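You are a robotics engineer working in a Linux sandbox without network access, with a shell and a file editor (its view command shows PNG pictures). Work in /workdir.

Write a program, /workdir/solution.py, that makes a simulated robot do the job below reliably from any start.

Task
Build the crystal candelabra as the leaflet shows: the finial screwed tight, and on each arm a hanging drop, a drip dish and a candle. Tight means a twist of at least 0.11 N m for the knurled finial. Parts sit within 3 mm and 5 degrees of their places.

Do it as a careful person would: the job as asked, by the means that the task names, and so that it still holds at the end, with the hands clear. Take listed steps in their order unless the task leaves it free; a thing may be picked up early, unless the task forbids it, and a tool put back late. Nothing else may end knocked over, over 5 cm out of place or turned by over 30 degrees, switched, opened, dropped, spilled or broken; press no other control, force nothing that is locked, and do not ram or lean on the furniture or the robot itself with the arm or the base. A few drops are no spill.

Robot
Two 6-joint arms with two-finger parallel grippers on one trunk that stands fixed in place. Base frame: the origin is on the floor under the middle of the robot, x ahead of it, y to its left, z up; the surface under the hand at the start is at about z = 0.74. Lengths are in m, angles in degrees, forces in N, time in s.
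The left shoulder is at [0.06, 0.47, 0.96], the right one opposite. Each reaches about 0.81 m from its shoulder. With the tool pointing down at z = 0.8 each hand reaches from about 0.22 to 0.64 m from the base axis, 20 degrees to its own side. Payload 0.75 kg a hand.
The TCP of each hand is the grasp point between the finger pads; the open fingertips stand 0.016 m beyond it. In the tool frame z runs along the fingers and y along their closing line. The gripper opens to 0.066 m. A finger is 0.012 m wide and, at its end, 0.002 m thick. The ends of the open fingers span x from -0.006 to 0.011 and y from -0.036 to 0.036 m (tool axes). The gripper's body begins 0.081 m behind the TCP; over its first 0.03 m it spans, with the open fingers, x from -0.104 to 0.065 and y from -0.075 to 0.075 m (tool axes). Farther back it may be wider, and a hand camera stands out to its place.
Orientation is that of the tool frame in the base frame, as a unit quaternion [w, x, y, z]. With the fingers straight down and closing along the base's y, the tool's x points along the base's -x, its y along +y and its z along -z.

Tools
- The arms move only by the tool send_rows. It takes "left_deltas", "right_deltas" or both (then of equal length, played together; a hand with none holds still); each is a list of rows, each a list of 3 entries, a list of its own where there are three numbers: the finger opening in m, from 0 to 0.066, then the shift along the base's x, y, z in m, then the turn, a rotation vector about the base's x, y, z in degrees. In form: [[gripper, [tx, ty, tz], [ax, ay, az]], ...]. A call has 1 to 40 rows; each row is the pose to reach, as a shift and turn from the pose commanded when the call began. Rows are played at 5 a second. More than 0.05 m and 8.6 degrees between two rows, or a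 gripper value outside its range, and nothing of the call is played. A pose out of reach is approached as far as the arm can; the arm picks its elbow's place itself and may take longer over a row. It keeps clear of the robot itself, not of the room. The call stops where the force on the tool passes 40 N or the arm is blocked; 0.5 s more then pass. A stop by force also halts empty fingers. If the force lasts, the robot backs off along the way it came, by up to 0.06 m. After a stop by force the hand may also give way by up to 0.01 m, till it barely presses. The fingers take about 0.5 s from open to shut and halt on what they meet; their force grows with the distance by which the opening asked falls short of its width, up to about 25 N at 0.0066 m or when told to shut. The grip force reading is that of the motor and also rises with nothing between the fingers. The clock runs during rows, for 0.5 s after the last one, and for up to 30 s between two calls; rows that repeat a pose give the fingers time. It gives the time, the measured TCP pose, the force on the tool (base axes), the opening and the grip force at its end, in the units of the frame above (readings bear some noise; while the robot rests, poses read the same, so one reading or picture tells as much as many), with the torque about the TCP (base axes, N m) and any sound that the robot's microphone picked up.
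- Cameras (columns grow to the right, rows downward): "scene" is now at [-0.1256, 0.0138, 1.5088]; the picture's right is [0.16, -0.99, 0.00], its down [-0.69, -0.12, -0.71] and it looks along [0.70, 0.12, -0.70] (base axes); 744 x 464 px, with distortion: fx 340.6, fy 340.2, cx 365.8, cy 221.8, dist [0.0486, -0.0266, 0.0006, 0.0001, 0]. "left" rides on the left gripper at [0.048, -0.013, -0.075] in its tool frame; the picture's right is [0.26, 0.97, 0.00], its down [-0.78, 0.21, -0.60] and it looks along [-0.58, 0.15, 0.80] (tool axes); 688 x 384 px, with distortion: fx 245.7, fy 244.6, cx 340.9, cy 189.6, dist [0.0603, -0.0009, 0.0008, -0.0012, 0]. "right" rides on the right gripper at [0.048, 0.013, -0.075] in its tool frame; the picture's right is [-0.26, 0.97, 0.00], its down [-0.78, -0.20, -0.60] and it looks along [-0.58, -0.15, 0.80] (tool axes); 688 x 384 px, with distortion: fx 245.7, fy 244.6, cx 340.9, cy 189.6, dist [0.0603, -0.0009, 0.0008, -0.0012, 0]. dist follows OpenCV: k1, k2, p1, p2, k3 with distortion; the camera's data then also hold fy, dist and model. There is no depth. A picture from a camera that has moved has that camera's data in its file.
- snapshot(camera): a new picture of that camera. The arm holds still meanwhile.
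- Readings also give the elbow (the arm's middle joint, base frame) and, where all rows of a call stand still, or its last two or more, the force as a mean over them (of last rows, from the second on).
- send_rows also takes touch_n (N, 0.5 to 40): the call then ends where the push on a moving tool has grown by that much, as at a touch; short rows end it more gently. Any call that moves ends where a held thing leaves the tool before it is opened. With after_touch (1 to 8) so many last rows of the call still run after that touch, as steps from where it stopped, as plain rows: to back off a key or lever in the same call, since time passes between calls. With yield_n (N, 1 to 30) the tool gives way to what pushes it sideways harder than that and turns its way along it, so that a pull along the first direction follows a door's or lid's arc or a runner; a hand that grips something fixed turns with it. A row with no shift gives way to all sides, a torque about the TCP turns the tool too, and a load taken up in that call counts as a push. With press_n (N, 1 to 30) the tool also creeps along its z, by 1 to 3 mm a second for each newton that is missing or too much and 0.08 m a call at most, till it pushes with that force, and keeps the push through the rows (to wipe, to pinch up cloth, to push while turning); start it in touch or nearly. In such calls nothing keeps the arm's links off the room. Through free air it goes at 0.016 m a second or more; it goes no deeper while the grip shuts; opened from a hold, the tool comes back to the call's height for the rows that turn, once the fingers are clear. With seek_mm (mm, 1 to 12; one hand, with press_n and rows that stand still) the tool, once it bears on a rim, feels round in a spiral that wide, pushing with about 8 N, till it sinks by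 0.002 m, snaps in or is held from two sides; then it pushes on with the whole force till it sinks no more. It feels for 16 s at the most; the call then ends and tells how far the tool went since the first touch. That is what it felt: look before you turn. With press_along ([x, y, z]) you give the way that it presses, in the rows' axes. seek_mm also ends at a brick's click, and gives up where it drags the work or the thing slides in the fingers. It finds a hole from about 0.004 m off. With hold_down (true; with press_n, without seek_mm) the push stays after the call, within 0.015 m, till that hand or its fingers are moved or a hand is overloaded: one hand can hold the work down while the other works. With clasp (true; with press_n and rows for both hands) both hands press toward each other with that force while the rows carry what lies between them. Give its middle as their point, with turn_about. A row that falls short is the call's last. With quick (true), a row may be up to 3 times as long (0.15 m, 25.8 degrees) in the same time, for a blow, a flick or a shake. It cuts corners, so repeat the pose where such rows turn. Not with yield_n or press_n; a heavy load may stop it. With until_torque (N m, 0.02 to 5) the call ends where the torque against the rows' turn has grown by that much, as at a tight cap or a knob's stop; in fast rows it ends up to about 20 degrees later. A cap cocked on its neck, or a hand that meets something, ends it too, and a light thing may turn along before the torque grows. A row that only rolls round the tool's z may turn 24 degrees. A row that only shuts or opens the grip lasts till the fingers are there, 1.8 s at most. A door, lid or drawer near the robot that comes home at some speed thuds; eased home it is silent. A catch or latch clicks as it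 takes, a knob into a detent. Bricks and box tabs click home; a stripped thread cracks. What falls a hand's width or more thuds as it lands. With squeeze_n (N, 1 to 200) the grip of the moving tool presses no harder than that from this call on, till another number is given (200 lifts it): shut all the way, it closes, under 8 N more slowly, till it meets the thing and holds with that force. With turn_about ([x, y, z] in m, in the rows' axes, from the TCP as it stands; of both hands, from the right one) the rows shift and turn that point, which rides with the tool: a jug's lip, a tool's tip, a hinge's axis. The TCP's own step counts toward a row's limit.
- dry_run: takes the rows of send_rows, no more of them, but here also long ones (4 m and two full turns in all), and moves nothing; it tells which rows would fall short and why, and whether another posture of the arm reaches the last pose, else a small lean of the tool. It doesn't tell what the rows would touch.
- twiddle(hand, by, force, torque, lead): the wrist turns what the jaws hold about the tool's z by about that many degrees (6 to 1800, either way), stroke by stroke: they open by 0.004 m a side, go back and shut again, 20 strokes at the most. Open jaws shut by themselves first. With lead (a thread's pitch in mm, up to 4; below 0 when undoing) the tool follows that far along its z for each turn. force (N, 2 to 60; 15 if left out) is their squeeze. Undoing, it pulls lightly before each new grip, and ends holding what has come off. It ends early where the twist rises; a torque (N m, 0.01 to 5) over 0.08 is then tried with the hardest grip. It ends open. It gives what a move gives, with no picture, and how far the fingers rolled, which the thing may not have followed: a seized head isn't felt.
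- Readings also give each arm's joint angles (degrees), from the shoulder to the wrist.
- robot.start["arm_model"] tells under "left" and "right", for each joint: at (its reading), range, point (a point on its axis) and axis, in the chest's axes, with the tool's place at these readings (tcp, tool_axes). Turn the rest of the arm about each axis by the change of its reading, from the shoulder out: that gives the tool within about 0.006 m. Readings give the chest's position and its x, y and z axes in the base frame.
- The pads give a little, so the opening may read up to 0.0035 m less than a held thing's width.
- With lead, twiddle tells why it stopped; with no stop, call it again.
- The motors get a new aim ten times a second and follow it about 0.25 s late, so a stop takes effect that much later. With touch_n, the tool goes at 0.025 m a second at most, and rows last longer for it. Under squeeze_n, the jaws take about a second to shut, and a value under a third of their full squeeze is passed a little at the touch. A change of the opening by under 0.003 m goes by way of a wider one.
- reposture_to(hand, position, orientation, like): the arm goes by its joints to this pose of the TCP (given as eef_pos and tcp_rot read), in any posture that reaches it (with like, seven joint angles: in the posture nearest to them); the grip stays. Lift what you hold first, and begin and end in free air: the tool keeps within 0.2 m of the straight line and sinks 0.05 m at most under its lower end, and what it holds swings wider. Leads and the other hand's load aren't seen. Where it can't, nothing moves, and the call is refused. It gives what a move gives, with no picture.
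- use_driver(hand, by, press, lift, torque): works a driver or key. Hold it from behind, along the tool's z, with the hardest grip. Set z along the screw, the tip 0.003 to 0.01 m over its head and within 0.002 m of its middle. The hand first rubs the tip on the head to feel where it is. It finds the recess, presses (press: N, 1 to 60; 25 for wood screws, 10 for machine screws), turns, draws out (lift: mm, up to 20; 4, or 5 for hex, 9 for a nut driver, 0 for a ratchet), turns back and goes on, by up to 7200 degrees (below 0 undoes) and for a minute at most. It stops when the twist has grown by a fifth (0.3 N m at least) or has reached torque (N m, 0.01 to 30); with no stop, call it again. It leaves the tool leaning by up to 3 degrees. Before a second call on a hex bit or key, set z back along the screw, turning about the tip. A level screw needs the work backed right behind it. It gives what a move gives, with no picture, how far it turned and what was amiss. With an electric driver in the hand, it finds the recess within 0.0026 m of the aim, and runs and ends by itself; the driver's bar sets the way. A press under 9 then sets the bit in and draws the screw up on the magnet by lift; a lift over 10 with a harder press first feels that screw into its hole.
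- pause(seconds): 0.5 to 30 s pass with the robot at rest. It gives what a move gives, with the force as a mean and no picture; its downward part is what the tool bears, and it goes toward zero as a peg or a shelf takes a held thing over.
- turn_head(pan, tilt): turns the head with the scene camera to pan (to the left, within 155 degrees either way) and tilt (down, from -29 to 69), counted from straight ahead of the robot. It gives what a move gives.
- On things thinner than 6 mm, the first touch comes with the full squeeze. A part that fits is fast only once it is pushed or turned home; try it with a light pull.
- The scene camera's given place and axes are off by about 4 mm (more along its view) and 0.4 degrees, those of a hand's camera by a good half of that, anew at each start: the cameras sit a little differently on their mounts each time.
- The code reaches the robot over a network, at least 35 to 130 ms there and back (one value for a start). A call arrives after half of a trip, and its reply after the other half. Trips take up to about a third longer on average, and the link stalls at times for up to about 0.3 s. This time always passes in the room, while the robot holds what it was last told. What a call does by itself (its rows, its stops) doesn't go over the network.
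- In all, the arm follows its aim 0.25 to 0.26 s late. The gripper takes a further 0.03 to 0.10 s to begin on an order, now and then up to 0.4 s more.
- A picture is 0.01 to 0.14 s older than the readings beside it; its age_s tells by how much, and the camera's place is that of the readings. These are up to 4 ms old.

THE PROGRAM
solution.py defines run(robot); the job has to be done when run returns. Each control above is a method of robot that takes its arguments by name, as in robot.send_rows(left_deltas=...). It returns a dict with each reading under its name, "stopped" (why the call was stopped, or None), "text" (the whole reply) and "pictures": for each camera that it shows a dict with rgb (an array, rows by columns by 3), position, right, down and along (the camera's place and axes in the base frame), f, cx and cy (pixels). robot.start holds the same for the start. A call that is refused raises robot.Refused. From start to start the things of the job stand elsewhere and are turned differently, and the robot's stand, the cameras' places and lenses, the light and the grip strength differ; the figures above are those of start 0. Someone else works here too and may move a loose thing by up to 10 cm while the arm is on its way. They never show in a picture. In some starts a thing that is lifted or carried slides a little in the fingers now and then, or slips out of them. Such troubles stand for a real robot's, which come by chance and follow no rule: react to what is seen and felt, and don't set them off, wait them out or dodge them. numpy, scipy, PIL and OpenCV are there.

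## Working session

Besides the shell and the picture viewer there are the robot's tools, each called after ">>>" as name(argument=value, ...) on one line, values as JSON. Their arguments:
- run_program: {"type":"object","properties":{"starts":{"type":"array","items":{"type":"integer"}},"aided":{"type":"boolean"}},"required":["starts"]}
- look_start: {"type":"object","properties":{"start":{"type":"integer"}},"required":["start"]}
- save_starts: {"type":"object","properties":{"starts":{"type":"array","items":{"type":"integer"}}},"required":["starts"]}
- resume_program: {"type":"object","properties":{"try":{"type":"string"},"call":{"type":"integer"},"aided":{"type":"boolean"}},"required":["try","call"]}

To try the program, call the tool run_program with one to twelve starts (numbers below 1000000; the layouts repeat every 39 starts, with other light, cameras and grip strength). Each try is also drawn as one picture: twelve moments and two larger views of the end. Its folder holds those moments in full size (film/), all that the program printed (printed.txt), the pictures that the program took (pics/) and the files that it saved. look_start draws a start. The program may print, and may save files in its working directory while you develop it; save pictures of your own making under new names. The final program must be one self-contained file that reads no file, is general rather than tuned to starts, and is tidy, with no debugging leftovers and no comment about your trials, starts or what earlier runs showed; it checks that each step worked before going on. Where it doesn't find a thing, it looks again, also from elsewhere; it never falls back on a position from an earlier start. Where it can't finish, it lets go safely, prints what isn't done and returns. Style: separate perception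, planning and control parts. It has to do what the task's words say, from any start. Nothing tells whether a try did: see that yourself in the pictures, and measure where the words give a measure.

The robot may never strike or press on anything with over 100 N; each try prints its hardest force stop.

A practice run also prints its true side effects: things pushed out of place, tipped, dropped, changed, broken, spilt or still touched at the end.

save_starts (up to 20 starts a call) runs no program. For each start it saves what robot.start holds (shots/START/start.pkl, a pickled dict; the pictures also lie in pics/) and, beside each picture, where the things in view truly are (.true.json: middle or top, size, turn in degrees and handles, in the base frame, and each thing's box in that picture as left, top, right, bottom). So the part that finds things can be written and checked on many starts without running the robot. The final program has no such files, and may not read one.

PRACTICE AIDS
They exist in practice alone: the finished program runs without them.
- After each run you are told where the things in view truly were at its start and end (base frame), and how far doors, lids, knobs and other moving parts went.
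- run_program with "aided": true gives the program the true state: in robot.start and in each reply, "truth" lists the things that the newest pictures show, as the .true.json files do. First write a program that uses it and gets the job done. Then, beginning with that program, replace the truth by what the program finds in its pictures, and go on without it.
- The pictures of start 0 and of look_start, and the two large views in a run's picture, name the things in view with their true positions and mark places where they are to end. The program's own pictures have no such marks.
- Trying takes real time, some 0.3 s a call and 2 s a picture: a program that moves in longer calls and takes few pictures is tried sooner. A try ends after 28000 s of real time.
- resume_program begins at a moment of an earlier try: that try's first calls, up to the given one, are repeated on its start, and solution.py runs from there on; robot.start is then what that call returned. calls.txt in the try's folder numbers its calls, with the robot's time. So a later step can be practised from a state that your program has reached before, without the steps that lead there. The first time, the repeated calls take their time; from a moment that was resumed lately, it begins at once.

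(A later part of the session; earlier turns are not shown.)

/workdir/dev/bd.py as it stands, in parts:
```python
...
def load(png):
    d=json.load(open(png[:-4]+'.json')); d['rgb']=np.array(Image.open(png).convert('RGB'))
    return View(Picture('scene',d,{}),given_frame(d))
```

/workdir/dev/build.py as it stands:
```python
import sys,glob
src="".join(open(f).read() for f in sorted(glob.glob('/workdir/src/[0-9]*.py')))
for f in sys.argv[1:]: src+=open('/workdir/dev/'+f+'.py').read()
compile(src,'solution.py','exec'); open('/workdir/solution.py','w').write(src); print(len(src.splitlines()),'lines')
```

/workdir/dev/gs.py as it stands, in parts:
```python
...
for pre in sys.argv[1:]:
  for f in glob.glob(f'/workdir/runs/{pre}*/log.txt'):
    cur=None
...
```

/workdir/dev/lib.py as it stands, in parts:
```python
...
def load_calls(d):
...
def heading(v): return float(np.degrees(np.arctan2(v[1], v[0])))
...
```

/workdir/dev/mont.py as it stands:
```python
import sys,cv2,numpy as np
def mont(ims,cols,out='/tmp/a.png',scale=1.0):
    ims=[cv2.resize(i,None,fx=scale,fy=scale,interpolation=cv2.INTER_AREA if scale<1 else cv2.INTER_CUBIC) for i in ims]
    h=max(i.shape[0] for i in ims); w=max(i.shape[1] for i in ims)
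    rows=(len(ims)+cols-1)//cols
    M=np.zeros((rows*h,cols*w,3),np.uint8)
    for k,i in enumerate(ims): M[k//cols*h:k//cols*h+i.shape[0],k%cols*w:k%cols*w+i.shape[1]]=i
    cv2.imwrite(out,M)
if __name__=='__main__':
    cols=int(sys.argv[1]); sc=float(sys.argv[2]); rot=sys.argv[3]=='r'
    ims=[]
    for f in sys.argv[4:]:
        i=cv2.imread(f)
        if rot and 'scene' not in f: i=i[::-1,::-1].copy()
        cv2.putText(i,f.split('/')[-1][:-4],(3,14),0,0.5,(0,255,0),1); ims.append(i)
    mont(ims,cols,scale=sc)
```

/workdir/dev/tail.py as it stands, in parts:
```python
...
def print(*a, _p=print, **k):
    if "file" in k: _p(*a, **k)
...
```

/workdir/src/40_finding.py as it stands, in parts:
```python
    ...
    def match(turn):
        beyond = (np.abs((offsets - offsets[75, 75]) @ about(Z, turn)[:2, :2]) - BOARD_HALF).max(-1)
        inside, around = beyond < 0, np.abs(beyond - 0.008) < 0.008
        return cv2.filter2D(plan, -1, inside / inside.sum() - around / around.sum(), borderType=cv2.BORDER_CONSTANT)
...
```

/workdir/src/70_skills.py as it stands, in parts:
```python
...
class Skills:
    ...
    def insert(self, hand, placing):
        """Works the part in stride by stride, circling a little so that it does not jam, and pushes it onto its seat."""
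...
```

View /tmp/a.png

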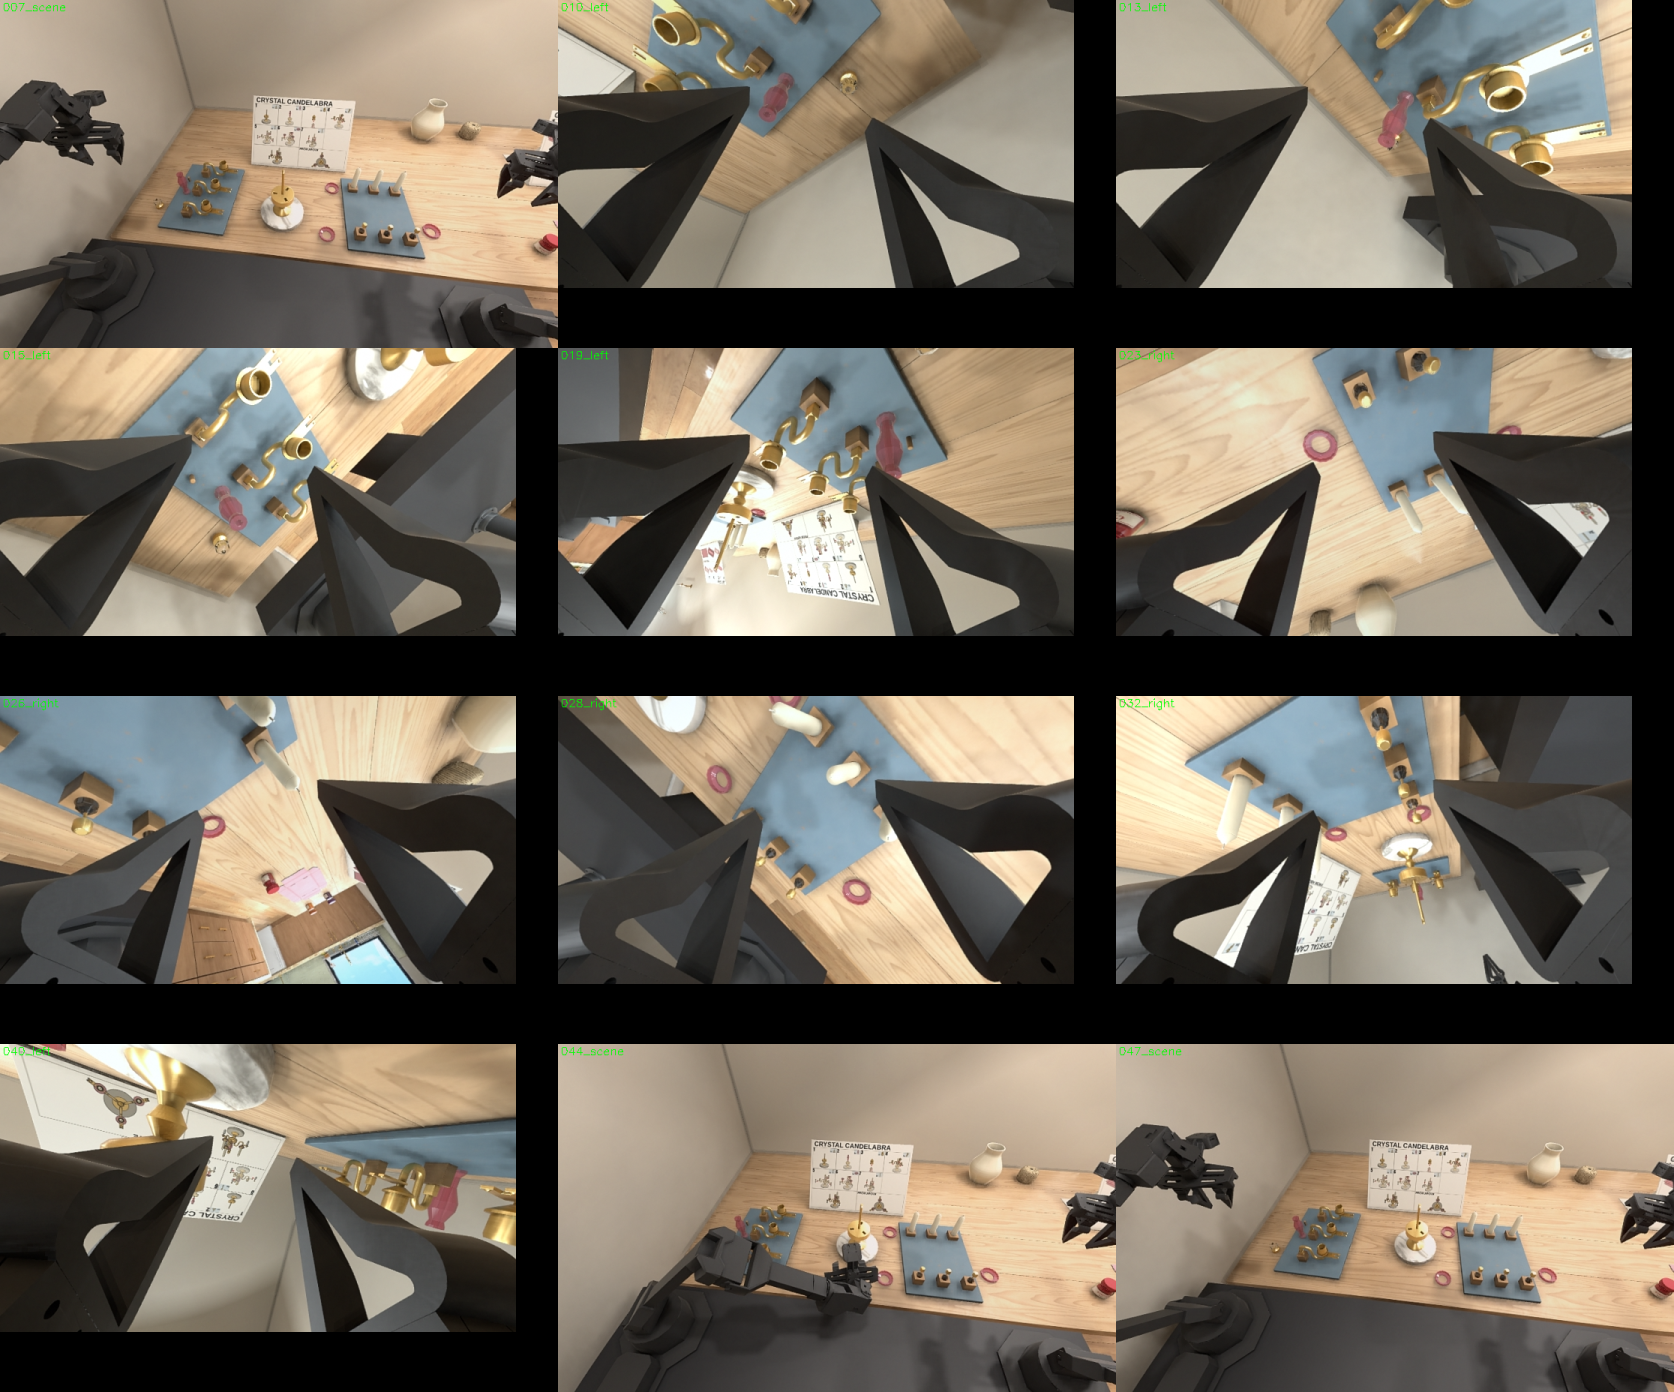

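```bash
cd /workdir && cat > dev/endchk.py <<'E'
"""python dev/endchk.py FILE : lines 'start: stand x y | a x y z yaw | d x y z | i x y z | c x y z | o x y z | f x y z' in mm"""
import sys,numpy as np
worst={}
for line in open(sys.argv[1]):
    name,rest=line.split(':'); P=[p.split() for p in rest.split('|')]
    sx,sy,syaw=map(float,P[0]); S=np.array([sx,sy]); G={}
    for p in P[1:]: G.setdefault(p[0],[]).append(np.array(list(map(float,p[1:]))))
    out=[]
    ways=[np.radians(syaw-30+k*120) for k in range(3)]
    for k,(r,z) in dict(a=(92.5,875.3),d=(149.3,846.4),i=(107.3,896),c=(109.8,953),o=(0,910),f=(0,988)).items():
        e=[]
        for p in G[k]:
            v=p[:2]-S; w=max(ways,key=lambda w:v@[np.cos(w),np.sin(w)])
            if k in 'dic':   # relative to its own arm
                a=min(G['a'],key=lambda a:np.linalg.norm(a[:2]-p[:2])); w=np.radians(a[3])
            e.append([v@[np.cos(w),np.sin(w)]-r, v@[-np.sin(w),np.cos(w)], p[2]-z])
        e=np.array(e); n=np.linalg.norm(e,axis=1); worst[k]=max(worst.get(k,0),n.max())
        out.append(f"{k}{len(e)} {n.max():.1f}")
    yaw=max(min(abs((a[3]-np.degrees(w)+180)%360-180) for w in ways) for a in G['a'])
    print(name,*out,'armyaw %.0f'%yaw,sep='  ')
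print(worst)
E
cat > /tmp/e026 <<'E'
1016: 366 200 -113|a 292 144 875 -143|d 347 348 847|i 280 135 896|c 468 157 953|a 452 164 875 -23|d 504 143 846|i 353 307 896|c 278 133 953|a 355 292 875 97|d 247 110 846|i 466 158 896|c 352 309 953|o 366 200 910|f 366 200 988
1018: 380 69 104|a 444 2 875 -46|d 235 33 846|i 411 173 896|c 274 42 953|a 291 47 875 -166|d 484 -38 847|i 455 -10 896|c 455 -12 953|a 406 158 875 74|d 422 212 847|i 275 43 896|c 411 175 953|o 380 69 910|f 380 69 988
1027: 359 61 134|a 448 35 875 -16|d 251 -44 846|i 463 31 896|c 280 -17 953|a 335 150 876 104|d 321 205 847|i 282 -16 896|c 465 30 953|a 293 -4 875 -136|d 502 19 846|i 331 165 896|c 329 166 953|o 359 61 910|f 359 61 988
1030: 420 182 172|a 506 217 875 22|d 558 238 847|i 521 222 896|c 522 223 953|a 407 90 875 -98|d 399 33 846|i 405 76 896|c 333 250 953|a 347 239 875 142|d 300 276 846|i 336 248 896|c 405 73 953|o 420 182 910|f 420 182 988
1040: 373 46 73|a 441 109 875 43|d 406 -100 846|i 453 119 896|c 267 79 953|a 392 -44 875 -77|d 230 91 846|i 396 -59 896|c 395 -62 953|a 284 74 875 163|d 483 147 847|i 270 78 896|c 453 121 953|o 372 46 910|f 373 46 988
1047: 362 75 -93|a 319 157 876 117|d 280 -52 846|i 313 171 896|c 302 -18 953|a 455 69 875 -3|d 293 207 847|i 304 -15 896|c 472 68 953|a 312 -3 875 -123|d 511 66 847|i 470 68 896|c 310 171 953|o 362 75 910|f 362 75 988
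1051: 346 52 -94|a 438 46 875 -4|d 263 -72 846|i 296 147 896|c 285 -40 953|a 295 -25 875 -124|d 278 188 846|i 286 -38 896|c 455 44 953|a 304 134 876 117|d 495 42 847|i 453 44 896|c 294 148 953|o 346 52 910|f 346 52 988
1052: 358 68 177|a 280 118 875 147|d 353 -81 846|i 268 125 896|c 457 116 953|a 441 110 876 27|d 233 149 847|i 455 117 896|c 353 -42 953|a 354 -24 875 -93|d 491 137 847|i 354 -40 896|c 265 126 953|o 358 69 910|f 358 68 988
1026: 414 74 62|a 492 124 876 32|d 420 -76 846|i 418 -34 896|c 418 -36 953|a 332 117 875 152|d 281 143 846|i 318 123 896|c 315 123 953|a 417 -19 875 -88|d 540 154 847|i 504 132 896|c 505 135 953|o 413 74 910|f 414 74 988
1029: 384 122 -11|a 453 60 876 -41|d 243 74 846|i 405 227 896|c 280 86 953|a 297 92 875 -161|d 497 23 847|i 282 88 896|c 466 47 953|a 402 213 876 79|d 414 268 847|i 464 50 896|c 405 230 953|o 384 122 910|f 384 122 988
1023: 402 133 -103|a 376 221 875 107|d 299 24 846|i 372 236 896|c 326 52 953|a 492 111 875 -13|d 359 276 847|i 506 107 896|c 370 238 953|a 339 65 875 -133|d 547 97 847|i 328 53 896|c 509 107 953|o 402 133 910|f 402 133 988
1028: 432 96 69|a 505 154 876 38|d 455 -52 846|i 448 -10 896|c 520 164 953|a 346 130 875 159|d 550 189 847|i 518 163 896|c 449 -13 953|a 446 5 875 -81|d 292 152 846|i 332 136 896|c 329 136 953|o 431 97 910|f 432 96 988
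E
python dev/endchk.py /tmp/e026; cat dev/tail.py | sed -n 30,200p; cat dev/x6.py 2>/dev/null | head -30
```

```text
1016  a3 0.9  d3 1.5  i3 1.2  c3 1.0  o1 0.0  f1 0.0  armyaw 0
1018  a3 0.9  d3 1.2  i3 1.9  c3 2.4  o1 0.0  f1 0.0  armyaw 0
1027  a3 1.9  d3 2.2  i3 2.5  c3 3.8  o1 0.0  f1 0.0  armyaw 0
1030  a3 0.5  d3 3.2  i3 1.5  c3 0.6  o1 0.0  f1 0.0  armyaw 0
1040  a3 1.8  d3 1.4  i3 1.5  c3 2.9  o1 1.0  f1 0.0  armyaw 0
1047  a3 1.4  d3 2.0  i3 1.6  c3 2.8  o1 0.0  f1 0.0  armyaw 0
1051  a3 2.0  d3 3.0  i3 1.4  c3 2.8  o1 0.0  f1 0.0  armyaw 1
1052  a3 1.0  d3 2.8  i3 1.8  c3 2.2  o1 1.0  f1 0.0  armyaw 0
1026  a3 1.3  d3 1.7  i3 1.9  c3 3.5  o1 1.0  f1 0.0  armyaw 0
1029  a3 1.7  d3 1.7  i3 1.9  c3 3.1  o1 0.0  f1 0.0  armyaw 0
1023  a3 1.2  d3 2.5  i3 1.9  c3 1.3  o1 0.0  f1 0.0  armyaw 0
1028  a3 1.3  d3 2.6  i3 1.7  c3 1.5  o1 1.4  f1 0.0  armyaw 1
{'a': np.float64(1.9724368406884953), 'd': np.float64(3.164825861438806), 'i': np.float64(2.4701064967927913), 'c': np.float64(3.7655936208601086), 'o': np.float64(1.414213562373095), 'f': 0}
                if "sound" in line.lower() or "heard" in line.lower(): LOG("SOUND", line[:200])
            return out
        return f
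class _P(pickle.Pickler):
    def persistent_id(s, o):
        if o is REC: return "REC"
        if isinstance(o, Picture): return "None"
        if isinstance(o, (Kind, type)):
            for n, v in globals().items():
                if v is o and (isinstance(o, Kind) or o.__module__ == __name__) and n[0].isupper(): return n
class _U(pickle.Unpickler):
    def persistent_load(s, n): return globals().get(n)
def mm(v): return (np.asarray(v) * 1e3).round(1).tolist()
def short(b): return f"{b.kind.name.replace('candle board', 'CB').replace('arm board', 'AB')[:4]}{b.slots.start // 6}"
def brief(a):
    if isinstance(a, Hand): return a.side
    if isinstance(a, Body): return short(a)
    if isinstance(a, Kind): return a.name
    if isinstance(a, Placing): return short(a.body)
    if isinstance(a, Seat): return short(a.part) if a.part else ""
    if isinstance(a, Choice) and a.grasp is None: return f"<rest c{a.cost:.1f} at{a.tool[:3, 3].round(3).tolist()}>"
    if isinstance(a, Choice): return f"<{a.limb.side} c{a.cost:.1f} w{a.grasp.width*1e3:.0f} h{a.grasp.handicap} lean{angle_between(a.grasp.frame[:3, 2], -Z):.0f} tool{angle_between(a.tool[:3, 2], -Z):.0f} at{a.tool[:3, 3].round(3).tolist()}{' TIGHT' * (a.grasp.spare < .018)}{' ABOVE' * (a.way is not Z)}>"
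    if isinstance(a, list) and a and isinstance(a[0], Choice): return brief(a[0])
    if isinstance(a, list) and a and isinstance(a[0], Body): return str([short(b) for b in a])
    return ""
def traced(cls, *names):
    for n in names:
        def w(self, *a, _f=getattr(cls, n), _n=n, **k):
            LOG(">", _n, *[brief(x) for x in a], f"cpu{time.process_time():.0f}"); return _f(self, *a, **k)
        setattr(cls, n, w)
def after(cls, n):
    def deco(g):
        f = getattr(cls, n)
        def w(self, *a, **k):
            out = f(self, *a, **k); g(self, out, *a); return out
        setattr(cls, n, w)
    return deco
traced(Skills, "take", "close_in", "put", "insert", "screw", "pass_on", "slide_stand", "set_down", "hunt", "leave", "find_stand_again", "inspect", "mend", "hang", "confirm", "examine")
_FITS = []
@after(World, "sighting")
def _(w, out, view, body, *a):
    if not out: return
    fit, sound = out.fit, out.fit.sound
    if sound or fit.points > 25:
        _FITS.append((view.picture, f"{'' if sound else '!'}{short(body)}:{fit.support*100:.0f}" + (f"g{fit.glass*100:.0f}" if fit.glass < 1 else "") + (f"/c{fit.colour*100:.0f}/s{fit.surprise:.0f}/n{fit.points}" if not sound else f"({length(fit.step[:3])*1e3:.1f},{np.degrees(length(fit.step[3:])):.0f})" if length(fit.step[:3]) > 0.001 or isinstance(body.parent, Limb) else "")))
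@after(World, "surprise")
def _(w, out, ss):
    if len(ss) > 1 and out > 25: _FITS.append((ss[-1].view.picture, f"CLASH{out:.0f}"))
@after(World, "observe")
def _(w, out, pictures, *a):
    for picture in pictures:
        LOG("  look", picture.camera, *[t for p, t in _FITS if p is picture])
        if "HOOK" in globals(): HOOK(w, picture)
    _FITS.clear()
@after(Search, "move")
def _(s, out, body, fit):
    LOG("  found", short(body), apply(fit.frame, body.kind.mesh.middle).round(3).tolist(), f"tilt{angle_between(fit.frame[:3, 2], Z):.0f} s{fit.support:.2f} c{fit.colour:.2f} g{fit.glass:.2f} n{fit.points}")
_RANK = []
@after(Search, "ranked")
def _(s, out, *a): _RANK[:] = out
@after(Search, "reconsider")
def _(s, out, body, *a): LOG("  reconsider", short(body), out, [f"w{v.weight:.2f} m{v.merit:.2f} tilt{angle_between(v.fit.frame[:3, 2], Z):.0f}" for v in _RANK[:6]])
@after(Planner, "side_views")
def _(p, out, worker, placing):
    if len(out):
        eye = apply(p.other(worker).linkage(out[0])[0], p.world.cameras[p.other(worker).side].local[:3, 3]); ray = apply(placing.tool(short_of(placing.body.kind, 0)), placing.tip) - eye
        LOG("  witness", len(out), f"dist {length(ray):.2f} way {angle_between(ray, placing.way):.0f} own {angle_between(ray, placing.body.middle - p.world.cameras[worker.side].frame[:3, 3]):.0f}")
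    else: LOG("  witness NONE")
@after(Planner, "route")
def _(p, out, limb, *a):
    if out is None: LOG("  no route", limb.side)
@after(Hand, "slide")
def _(h, out, tool, *a):
    e = difference(h.limb.frame, tool); LOG("  slide err", mm(e[:3]), f"{np.degrees(length(e[3:])):.1f}deg F", REC.last.get(h.side + "_wrist_force"))
@after(Hand, "haul")
def _(h, out, tool, force):
    LOG("  haul", force, "lag", mm(difference(forward(h.side, h.command - h.aim(h.limb.joints) + h.limb.joints), forward(h.side, h.limb.joints))[:3]), "at", mm(h.limb.frame[:3, 3]), "F", REC.last.get(h.side + "_wrist_force"), "open", mm(h.limb.opening))
@after(Hand, "grip")
def _(h, out, opening):
    LOG("  grip", mm(opening), "->", mm(h.limb.opening), REC.last.get(h.side + "_grasp_force"))
@after(Planner, "stand_goal")
def _(p, out, stand, *a):
    LOG("stand at", mm(stand.frame[:2, 3]), "goal", None if out is None else mm(out[:2, 3]))
@after(Planner, "freeing_site")
def _(p, out, stand, bodies, *a):
    if out is not None: LOG("FREEING", brief(bodies), mm(stand.frame[:2, 3]), "goal", mm(out[:2, 3]))
def _seat(seat):
    if seat.part: LOG("  seated?", short(seat.part), mm(seat.misfit[0]), f"lean {seat.misfit[1]:.1f} misses", seat.part.misses, seat.filled)
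@after(Skills, "leave")
def _(s, out, hand, p): _seat(p.seat)
@after(Skills, "confirm")
def _(s, out, seat): _seat(seat)
@after(Job, "check_all")
def _(job, out): [_seat(seat) for kind in PARTS for seat in job.seats(kind)]
_init = Setback.__init__
JOB = None
_job_init = Job.__init__
def _j(job, *a):
    global JOB
    _job_init(job, *a); JOB = job
Job.__init__ = _j
def _i(s, *a):
    LOG("SETBACK", *a); _init(s, *a)
    if "OFFLINE" not in globals() and JOB is not None:
        os.makedirs("ck", exist_ok=True); _P(open(f"ck/s{REC.count}.pkl", "wb")).dump(JOB)
Setback.__init__ = _i
def print(*a, _p=print, **k):
    if "file" in k: _p(*a, **k)
_stock = Job.take_stock
def _t(job):
    if "OFFLINE" not in globals():
        os.makedirs("ck", exist_ok=True); _P(open(f"ck/{REC.count}.pkl", "wb")).dump(job); LOG("checkpoint")
    _stock(job)
Job.take_stock = _t
RESUME, UNTIL = None, None
def steps(job):
    if UNTIL: job.undone = lambda f=job.undone: {k: n for k, n in f().items() if PARTS.index(k) < PARTS.index(UNTIL)}; job.checked = True
    job.build()
def run(robot):
    global REC, JOB
    REC = Rec(robot, RESUME[1] if RESUME else 0)
    job = None
    try:
        if RESUME: job = JOB = _U(open(f"/workdir/runs/{RESUME[0]}/ck/{RESUME[1]}.pkl", "rb")).load()
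        else:
            job = Job(REC); job.skills.hunt([job.skills.wake()])
        steps(job)
        end = "ok"
    except Exception as e:
        LOG(traceback.format_exc()); end = repr(e)[:100]
    try: job.wind_up(); REC.snapshot(camera="scene")
    except Exception as e: LOG(traceback.format_exc())
    LOG("END", end, f"cpu{time.process_time():.0f}"); sys.stdout.write(end + "\n")
def truth_of(name): return [(t["centre"], t["yaw"], t["tilt"]) for t in REC.truth if name in t["name"]]
@after(Hand, "roll")
def _(h, out, degrees, *a):
    LOG("  roll", round(degrees), "q7", round(h.limb.joints[5], 1), "T", REC.last.get(h.side + "_torque"), "F", REC.last.get(h.side + "_wrist_force"), "open", mm(h.limb.opening), truth_of("finial"))
@after(Hand, "press")
def _(h, out, tools, *a):
    e = difference(h.limb.frame, tools[-1]); LOG("  press err", mm(e[:3]), f"{np.degrees(length(e[3:])):.1f}deg F", REC.last.get(h.side + "_wrist_force"))
@after(Skills, "watch")
def _(s, out, hand, p, *a):
    e = inverse(p.seat.frame) @ p.body.frame
    LOG("  WATCH", short(p.body), "MISSES" * p.body.misses, "offset", mm(p.offset), "depth", mm(p.depth), "tilt", np.degrees(rotation_vector(aligning(Z, e[:3, 2]) if p.body.kind.round else e[:3, :3])).round(1).tolist())
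```

```bash
cd /workdir; python - <<'E'
import json
T=json.load(open('/workdir/shots/0/pics/000_scene.true.json'))
print({k:v for k,v in T.items() if k!='things'})
for t in T['things'][:4]: print(t)
import numpy as np
R=[]
for line in open('/tmp/e026'):
    name,rest=line.split(':'); P=[p.split() for p in rest.split('|')]
    S=np.array(list(map(float,P[0][:2])))
    A=[np.array(list(map(float,p[1:]))) for p in P[1:] if p[0]=='a']; o=[]
    for p in P[1:]:
        if p[0]=='d':
            p=np.array(list(map(float,p[1:]))); a=min(A,key=lambda a:np.linalg.norm(a[:2]-p[:2]))
            o.append((round(float(np.linalg.norm(p[:2]-S)),1),round(float(np.linalg.norm(p[:2]-a[:2])),1),int(p[2])))
    print(name,o); R+=o
R=np.array(R); print(R.mean(0),R.std(0),np.sort(R[:,0]))
E
cat dev/fin.py
```

```text
{'time_s': 0.0}
{'name': 'candelabra stand', 'centre': [0.368, -0.024, 0.858], 'size': [0.16, 0.16, 0.235], 'yaw': 82.0, 'tilt': 0, 'foot_top_z': [0.74, 0.975], 'box': [378, 243, 442, 334]}
{'name': 'scroll arm', 'centre': [0.3, 0.235, 0.804], 'size': [0.145, 0.038, 0.081], 'yaw': -84.0, 'tilt': 3, 'foot_top_z': [0.76, 0.849], 'box': [270, 285, 332, 309]}
{'name': 'crystal drop', 'centre': [0.274, -0.226, 0.794], 'size': [0.019, 0.019, 0.08], 'yaw': -90.0, 'tilt': 1, 'foot_top_z': [0.754, 0.834], 'box': [495, 331, 510, 348]}
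{'name': 'pink drip dish', 'centre': [0.457, -0.478, 0.747], 'size': [0.056, 0.056, 0.014], 'yaw': 10.0, 'tilt': 0, 'foot_top_z': [0.74, 0.754], 'box': [578, 290, 603, 310]}
1016 [(149.2, 56.6, 847), (149.3, 56.1, 846), (149.2, 56.4, 846)]
1018 [(149.4, 57.7, 846), (149.2, 56.6, 847), (149.0, 56.3, 847)]
1027 [(150.6, 58.0, 846), (148.9, 56.8, 847), (149.0, 56.3, 846)]
1030 [(148.9, 56.1, 847), (150.5, 57.6, 846), (152.4, 59.8, 846)]
1040 [(149.7, 57.7, 846), (149.9, 56.6, 846), (149.3, 56.6, 847)]
1047 [(151.2, 58.5, 846), (148.9, 56.4, 847), (149.3, 56.1, 847)]
1051 [(149.2, 56.9, 846), (152.1, 59.9, 846), (149.3, 57.1, 847)]
1052 [(149.1, 57.0, 846), (148.9, 56.3, 847), (149.8, 56.8, 847)]
1026 [(150.1, 57.1, 846), (149.8, 57.2, 846), (149.3, 56.6, 847)]
1029 [(148.9, 56.9, 846), (150.2, 57.5, 847), (149.1, 56.3, 847)]
1023 [(150.0, 57.3, 846), (149.3, 57.6, 847), (149.4, 56.8, 847)]
1028 [(149.8, 57.7, 846), (150.2, 57.0, 847), (150.8, 58.3, 846)]
[149.7         57.125      846.47222222] [0.84688973 0.90165742 0.4992278 ] [148.9 148.9 148.9 148.9 148.9 149.  149.  149.1 149.1 149.2 149.2 149.2
 149.2 149.3 149.3 149.3 149.3 149.3 149.3 149.4 149.4 149.7 149.8 149.8
 149.8 149.9 150.  150.1 150.2 150.2 150.5 150.6 150.8 151.2 152.1 152.4]
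"""python dev/fin.py RUNPREFIX : last true offsets of mounted parts from their nominal places"""
import sys; sys.path.insert(0,'/workdir/dev')
from lib import *
def report(r):
    C=load_calls(r); last={}
    for i,(n,k,o) in enumerate(C):
        if not isinstance(o,dict) or not o.get('truth'): continue
        T=o['truth']; T=T['things'] if isinstance(T,dict) else T
        st=[t for t in T if 'stand' in t['name']]
        if not st: continue
        S=truth_frame(st[0])[1]
        for t in T:
            if t['name'] not in NAMES or NAMES[t['name']] not in PARTS: continue
            K=NAMES[t['name']]; mid=np.array([0,0,.061]) if K is CANDLE else K.mesh.middle
            places=[S@SEATS[K]] if K in (COLUMN,FINIAL) else [S@s@(np.eye(4) if K is ARM else SEATS[K]) for s in SOCKETS]
            for j,P in enumerate(places):
                e=apply(inverse(P),np.array(t['centre']))-mid
                if length(e)<0.012: last[K.name,j]=(np.rint(e*1e3).astype(int).tolist(),t['tilt'])+((round(wrapped(t['yaw']-heading(P[:3,0]))),) if K is ARM else ())
    print(r,' '.join(f"\n  {K.name[:4]} "+' '.join(str(v).replace(' ','') for (n,j),v in sorted(last.items()) if n==K.name) if K in (COLUMN,ARM) else K.name[:4]+' '+' '.join(str(v).replace(' ','') for (n,j),v in sorted(last.items()) if n==K.name) for K in PARTS).replace('\n ',''))
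for r in sorted(glob.glob(f'/workdir/runs/{sys.argv[1]}*')): report(r.split('/')[-1])
```

View /workdir/start0/pics/000_scene.png

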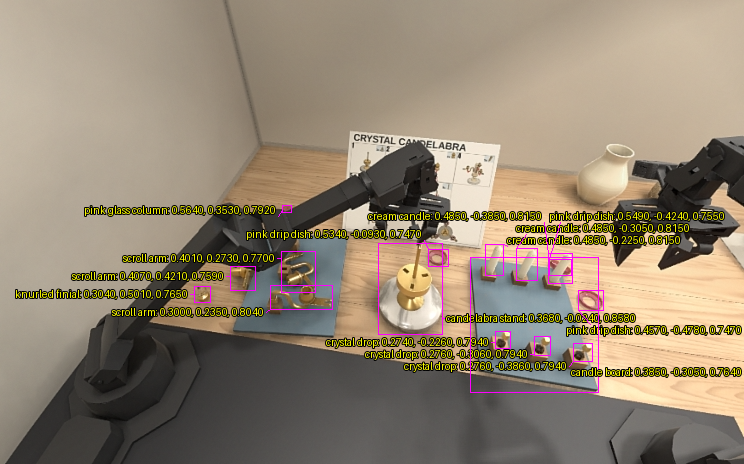

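```bash
cd /workdir && export OMP_NUM_THREADS=1 OPENBLAS_NUM_THREADS=1 && cat > dev/creep.py <<'E'
"""python dev/creep.py RUNPREFIX: true radial distance of each hung drop over time, and what was believed"""
import sys; sys.path.insert(0,'/workdir/dev')
from lib import *
import re
for r in sorted(glob.glob(f'/workdir/runs/{sys.argv[1]}*')):
    name=r.split('/')[-1]; C=load_calls(name); H={}
    log=open(r+'/log.txt').read().splitlines()
    acts=[(int(l[1:l.index(']')]),l.split('> ')[1][:22].split(' cpu')[0]) for l in log if re.match(r'\[\d+\] > (put|leave|mend|take|hang|inspect|confirm)',l)]
    S=None
    for i,(n,k,o) in enumerate(C):
        if not isinstance(o,dict) or not o.get('truth'): continue
        T=o['truth']; T=T['things'] if isinstance(T,dict) else T
        st=[t for t in T if 'stand' in t['name']]
        if st: S=st[0]
        if S is None: continue
        for t in T:
            if 'drop' in t['name']:
                v=np.array(t['centre'])-S['centre']; rad=np.hypot(*v[:2])*1e3
                if 144<rad<160 and 0.844<t['centre'][2]<0.8495:
                    j=int(((heading(v)-S['yaw']+90)%360)//120); H.setdefault(j,[]).append((i,rad,t['tilt']))
    print(name)
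    for j,h in H.items():
        out=[];last=None
        for i,rad,tilt in h:
            if last is None or abs(rad-last)>0.95: out.append(f"{i}:{rad:.1f}"+(f"t{tilt}" if tilt>1 else '')); last=rad
        print('  ',j,*out,'end %.1f'%h[-1][1])
    print('   believed',' '.join(f"{l[1:l.index(']')]}:{l.split()[2]}:{float(l.split('[')[2].split(',')[0]):+.1f}" for l in log if 'seated? drop' in l))
E
python dev/creep.py 025; python dev/creep.py 024
```

```text
025_start128
   0 391:149.2t3 end 149.2
   2 427:149.2t3 end 149.2
   1 472:148.7t3 end 148.9
   believed 398:drop14:+0.0 403:drop14:-0.8 434:drop15:-0.4 479:drop16:-0.3 484:drop16:-0.4 728:drop16:-0.5 728:drop15:-0.3 728:drop14:-0.7
025_start140
   2 362:150.0t2 365:151.0t2 end 151.0
   1 396:149.9t2 end 149.9
   0 447:148.6t2 end 149.3
   believed 369:drop13:+1.7 403:drop14:-0.1 454:drop15:-0.8 733:drop15:-0.8 733:drop14:-0.3 733:drop13:+1.3
025_start141
   2 342:149.5t2 end 148.9
   1 374:149.2t3 614:150.2t2 617:149.2t2 626:150.2t3 629:149.2t3 678:150.2t2 681:149.2t2 end 149.5
   0 422:149.2t3 end 149.9
   believed 349:drop12:-0.3 381:drop13:+0.1 429:drop14:-0.7 704:drop14:-0.6 704:drop13:-0.3 704:drop12:-0.5
025_start144
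   1 422:150.1t2 end 149.9
   0 455:149.6 459:150.6t2 end 150.3
   2 487:150.0 538:148.6t2 end 149.3
   believed 429:drop13:+0.2 462:drop14:+0.7 494:drop15:-0.9 742:drop15:-0.9 742:drop14:+0.5 742:drop13:-0.2
025_start145
   2 412:149.3t2 end 149.3
   0 445:149.4t3 end 149.4
   1 493:149.1t3 end 149.3
   believed 419:drop12:+0.1 452:drop13:-0.8 500:drop14:-0.7 753:drop13:-0.7 753:drop14:-0.8 753:drop12:-0.0
025_start147
   2 373:149.1t2 404:150.1t2 511:149.1t3 536:150.1t2 647:149.1t2 677:150.1t2 end 150.1
   1 411:152.3t6 end 152.3
   0 459:148.7t2 end 149.3
   believed 380:drop12:-0.3 385:drop12:-0.4 418:drop14:+1.7 466:drop13:-0.6 753:drop13:-0.8 753:drop14:+1.5 753:drop12:-0.6
025_start148
   1 395:149.8t2 end 149.3
   2 435:149.3 528:150.3t2 end 149.9
   0 482:149.7t2 end 149.7
   believed 402:drop12:-1.1 442:drop13:+0.9 489:drop14:-0.6 735:drop14:-0.7 735:drop12:-0.2 735:drop13:+0.3
025_start149
   1 418:149.0t2 422:151.1t2 556:150.0t3 560:151.1t2 end 151.1
   0 455:149.4t3 end 149.0
   2 505:148.5t3 end 149.0
   believed 425:drop12:+0.4 430:drop12:+0.6 462:drop13:-0.2 512:drop14:-1.0 781:drop14:-0.8 781:drop13:-0.5 781:drop12:+0.6 786:drop12:+0.6
025_start151
   0 342:149.6t2 end 149.2
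   2 395:149.2t2 end 149.2
   1 462:148.8t2 540:150.1t2 end 150.1
   believed 349:drop14:-0.6 402:drop15:-0.4 469:drop16:-0.0 474:drop16:-0.3 712:drop16:-0.2 712:drop15:-0.6 712:drop14:-0.7
025_start152
   0 345:148.4t2 348:149.4t2 end 149.3
   1 400:149.3t4 end 149.5
   2 439:148.9t2 end 148.9
   believed 352:drop13:+0.5 407:drop14:-0.5 443:drop15:-0.6 706:drop14:-0.4 706:drop15:-0.7 706:drop13:+0.2
025_start153
   2 344:149.6t10 347:146.2t11 354:152.5t3 375:151.5t3 376:152.5t3 382:149.5t2 end 149.5
   0 433:149.5t3 end 149.9
   1 484:149.5t2 end 148.8
   believed 357:drop13:+4.0 366:drop13:+3.3 389:drop13:-0.3 440:drop14:-0.8 491:drop15:-0.6 498:drop15:-0.6 765:drop14:-0.9 765:drop15:-0.6 765:drop13:-0.7
025_start155
   believed 
024_start79
   1 409:149.1t2 501:150.1t2 563:149.1t2 580:150.1t3 582:149.1t3 586:150.1t3 589:149.2t4 593:150.1t3 596:149.2t3 600:150.1t3 end 150.1
   0 454:150.1t2 915:148.9t2 end 149.6
   2 501:149.4t2 end 149.4
   believed 416:drop13:+0.1 461:drop14:-1.0 508:drop15:-0.9 940:drop15:-0.7 940:drop14:-0.8 940:drop13:-0.3
024_start81
   1 486:149.8t2 591:152.8t2 852:153.8t2 1029:149.5 end 149.6
   2 522:150.8 591:152.8t2 end 152.4
   0 674:150.3t2 678:151.7t2 end 151.0
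   believed 493:drop13:-0.6 529:drop14:+0.4 681:drop26:+1.8 964:drop26:+1.6 964:drop13:+3.7 964:drop14:+2.0 973:drop13:+3.1 992:drop13:+2.8 1014:drop13:+2.8 1036:drop13:-0.9
024_start83
   2 323:150.3t2 573:148.9t3 end 149.4
   1 359:149.1t2 end 149.2
   0 407:149.3t2 end 150.1
   believed 330:drop13:-0.0 336:drop13:-0.2 366:drop14:-0.4 414:drop15:-1.6 679:drop15:-0.9 679:drop14:-0.7 679:drop13:-0.4
024_start85
   0 318:148.7t2 end 149.6
   2 367:149.9 371:148.5t2 620:149.5t2 end 149.5
   1 413:149.1t2 end 149.1
   believed 325:drop13:+0.0 374:drop12:-1.0 420:drop14:-0.3 666:drop14:-0.5 666:drop12:-0.8 666:drop13:-0.4
024_start86
   0 419:146.7t9 423:153.2t2 444:154.1t2 451:149.8t3 end 150.0
   2 500:148.7t2 end 148.8
   1 549:149.3t2 553:150.5t2 end 150.5
   believed 426:drop12:+3.6 436:drop12:+3.9 458:drop12:+0.3 507:drop13:-0.6 556:drop14:-0.1 868:drop14:+0.0 868:drop13:-0.2 868:drop12:+0.1
024_start87
   0 384:149.2 end 149.8
   2 436:149.2 603:150.2t2 604:149.0t2 606:149.9t2 608:151.0t2 end 151.2
   1 484:149.5t2 488:150.4t2 539:149.5t2 end 149.7
   believed 391:drop12:-0.7 443:drop13:-0.5 491:drop14:-0.5 789:drop14:-0.5 789:drop13:+1.0 789:drop12:-0.7
024_start88
   1 397:149.6 613:150.6t3 619:149.6t3 end 150.0
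   0 430:148.9t2 434:150.2t3 end 149.6
   2 478:148.8t3 end 149.5
   believed 404:drop13:+0.1 437:drop14:+0.2 485:drop15:-0.8 722:drop15:-0.9 722:drop14:+0.0 722:drop13:-0.2 726:drop13:+1.5
024_start93
   2 441:150.2 end 149.9
   0 478:149.4t3 end 149.5
   1 526:148.5t2 end 148.7
   believed 448:drop12:-0.5 453:drop12:-1.0 485:drop13:-0.9 536:drop14:-0.4
024_start95
   1 404:152.8t6 408:149.6t2 end 150.1
   2 441:149.7t3 end 149.7
   0 490:150.0t2 700:149.0t2 end 149.0
   believed 411:drop13:+0.1 416:drop13:-0.0 448:drop14:-0.7 497:drop15:-0.9 721:drop14:-0.7 721:drop15:-0.5 721:drop13:+0.1
024_start96
   0 361:149.5 622:150.6t2 624:152.1t2 end 152.3
   2 393:149.9t2 567:151.5 623:150.4t2 end 150.6
   1 458:151.3t2 623:150.3t2 624:151.5t2 625:150.2t2 end 150.2
   believed 368:drop13:-0.8 400:drop14:-0.4 407:drop14:-0.5 465:drop15:+1.6 784:drop13:+2.1 784:drop15:+1.2 784:drop14:+1.1
024_start98
   0 384:149.9t2 end 150.8
   2 433:150.1 end 150.6
   1 489:149.2t2 end 149.1
   believed 391:drop13:+0.9 440:drop14:+0.2 446:drop14:+0.3 496:drop15:-1.0 777:drop15:-1.0 777:drop14:+0.0 777:drop13:+0.5
024_start99
   2 335:151.6t2 end 151.5
   1 356:159.8t6 362:149.0t2 end 149.0
   0 414:148.7t2 end 149.5
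   believed 338:drop13:+1.3 369:drop14:-0.5 421:drop15:-0.9 702:drop15:-0.8 702:drop14:-0.6 702:drop13:+0.9
```

```bash
cd /workdir && cat > solution.py <<'E'
def run(robot):
    print(robot.start["text"][:1500])
    robot.turn_head(pan=-45, tilt=35)
    robot.snapshot(camera="scene")
    robot.snapshot(camera="right")
E
```

```text
(no output)
```

>>> resume_program(try="026_start1027", call=26)

```text
start 1027: the program ran to its end; ended at 85 s after 3 calls; force stops 1, the hardest at 40 N; side effects: candelabra base is still touched; picture: runs/027_start1027/film.png
truly, at the start (base frame, m): candelabra stand middle [0.395, 0.046, 0.857], turned 119.0 degrees; scroll arm middle [0.338, 0.321, 0.804], turned -92.0 degrees; crystal drop middle [0.325, -0.225, 0.794], turned -90.0 degrees; pink drip dish middle [0.536, -0.147, 0.747], turned 11.0 degrees; cream candle middle [0.535, -0.225, 0.815], turned -90.0 degrees; scroll arm middle [0.438, 0.318, 0.804], turned -92.0 degrees; crystal drop middle [0.326, -0.305, 0.794], turned -90.0 degrees; pink drip dish middle [0.323, -0.118, 0.747], turned 45.0 degrees; cream candle middle [0.535, -0.305, 0.815], turned -90.0 degrees; scroll arm middle [0.538, 0.315, 0.804], turned -92.0 degrees; crystal drop middle [0.326, -0.385, 0.794], turned -90.0 degrees; pink drip dish middle [0.381, -0.478, 0.747], turned -170.0 degrees; cream candle middle [0.535, -0.385, 0.815], turned -90.0 degrees; pink glass column middle [0.444, 0.434, 0.806], turned -78.0 degrees; knurled finial middle [0.373, 0.514, 0.765], turned 29.0 degrees; candle board middle [0.435, -0.305, 0.764], turned -90.0 degrees
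truly, at the end (base frame, m): candelabra stand middle [0.447, -0.015, 0.857], turned 134.0 degrees; scroll arm middle [0.338, 0.321, 0.804], turned -92.0 degrees; crystal drop middle [0.325, -0.225, 0.794], turned -90.0 degrees; pink drip dish middle [0.536, -0.147, 0.747], turned 11.0 degrees; cream candle middle [0.535, -0.225, 0.815], turned -90.0 degrees; scroll arm middle [0.438, 0.318, 0.804], turned -92.0 degrees; crystal drop middle [0.326, -0.305, 0.794], turned -90.0 degrees; pink drip dish middle [0.323, -0.118, 0.747], turned 45.0 degrees; scroll arm middle [0.538, 0.315, 0.804], turned -92.0 degrees; crystal drop middle [0.326, -0.385, 0.794], turned -90.0 degrees; pink drip dish middle [0.381, -0.478, 0.747], turned -170.0 degrees; cream candle middle [0.535, -0.385, 0.815], turned -90.0 degrees; pink glass column middle [0.444, 0.434, 0.806], turned -78.0 degrees; knurled finial middle [0.373, 0.514, 0.765], turned 29.0 degrees; candle board middle [0.435, -0.305, 0.764], turned -90.0 degrees; leaflet middle [0.736, 0.0, 0.873], turned -90.0 degrees
time: 82.5
left_eef_pos: [0.2601, 0.4801, 1.1015]
left_tcp_rot: [0.09, -0.087, 0.992, 0.008]
left_wrist_force: [0.0, 0.0, 0.2]
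left_torque: [-0.02, 0.01, -0.01]
left_opening: 0.0661
left_grasp_force: 0.1
left_joint angles: [-1.3, -36.2, 0.0, 114.6, -1.6, 91.4, 8.5]
left_elbow: [-0.0731, 0.4684, 1.2374]
right_eef_pos: [0.4195, -0.0553, 0.827]
right_tcp_rot: [0.399, -0.591, 0.599, 0.365]
right_wrist_force: [4.9, -6.7, -1.4]
right_torque: [-0.13, -0.08, -0.66]
right_opening: 0.0489
right_grasp_force: 4.0
right_joint angles: [33.7, 40.5, 0.0, 102.4, 103.9, 48.8, -142.1]
right_elbow: [0.2576, -0.3353, 1.1509]
right joints allow a turn about the tool's z of: [310.0, -30.0]
chest position: [0.0, -0.0001, 0.9599]
chest axes: [[1.0, 0.0, -0.0002], [0.0, 1.0, 0.0002], [0.0002, -0.0002, 1.0]]
head pan, tilt: [6.9, 45.0]
stops so far: 1, the hardest at 40 N
stopped in row 17 (right hand): the force on the tool passed its limit at 40 N (the readings are from after the stop); the commanded pose is now the measured one
```

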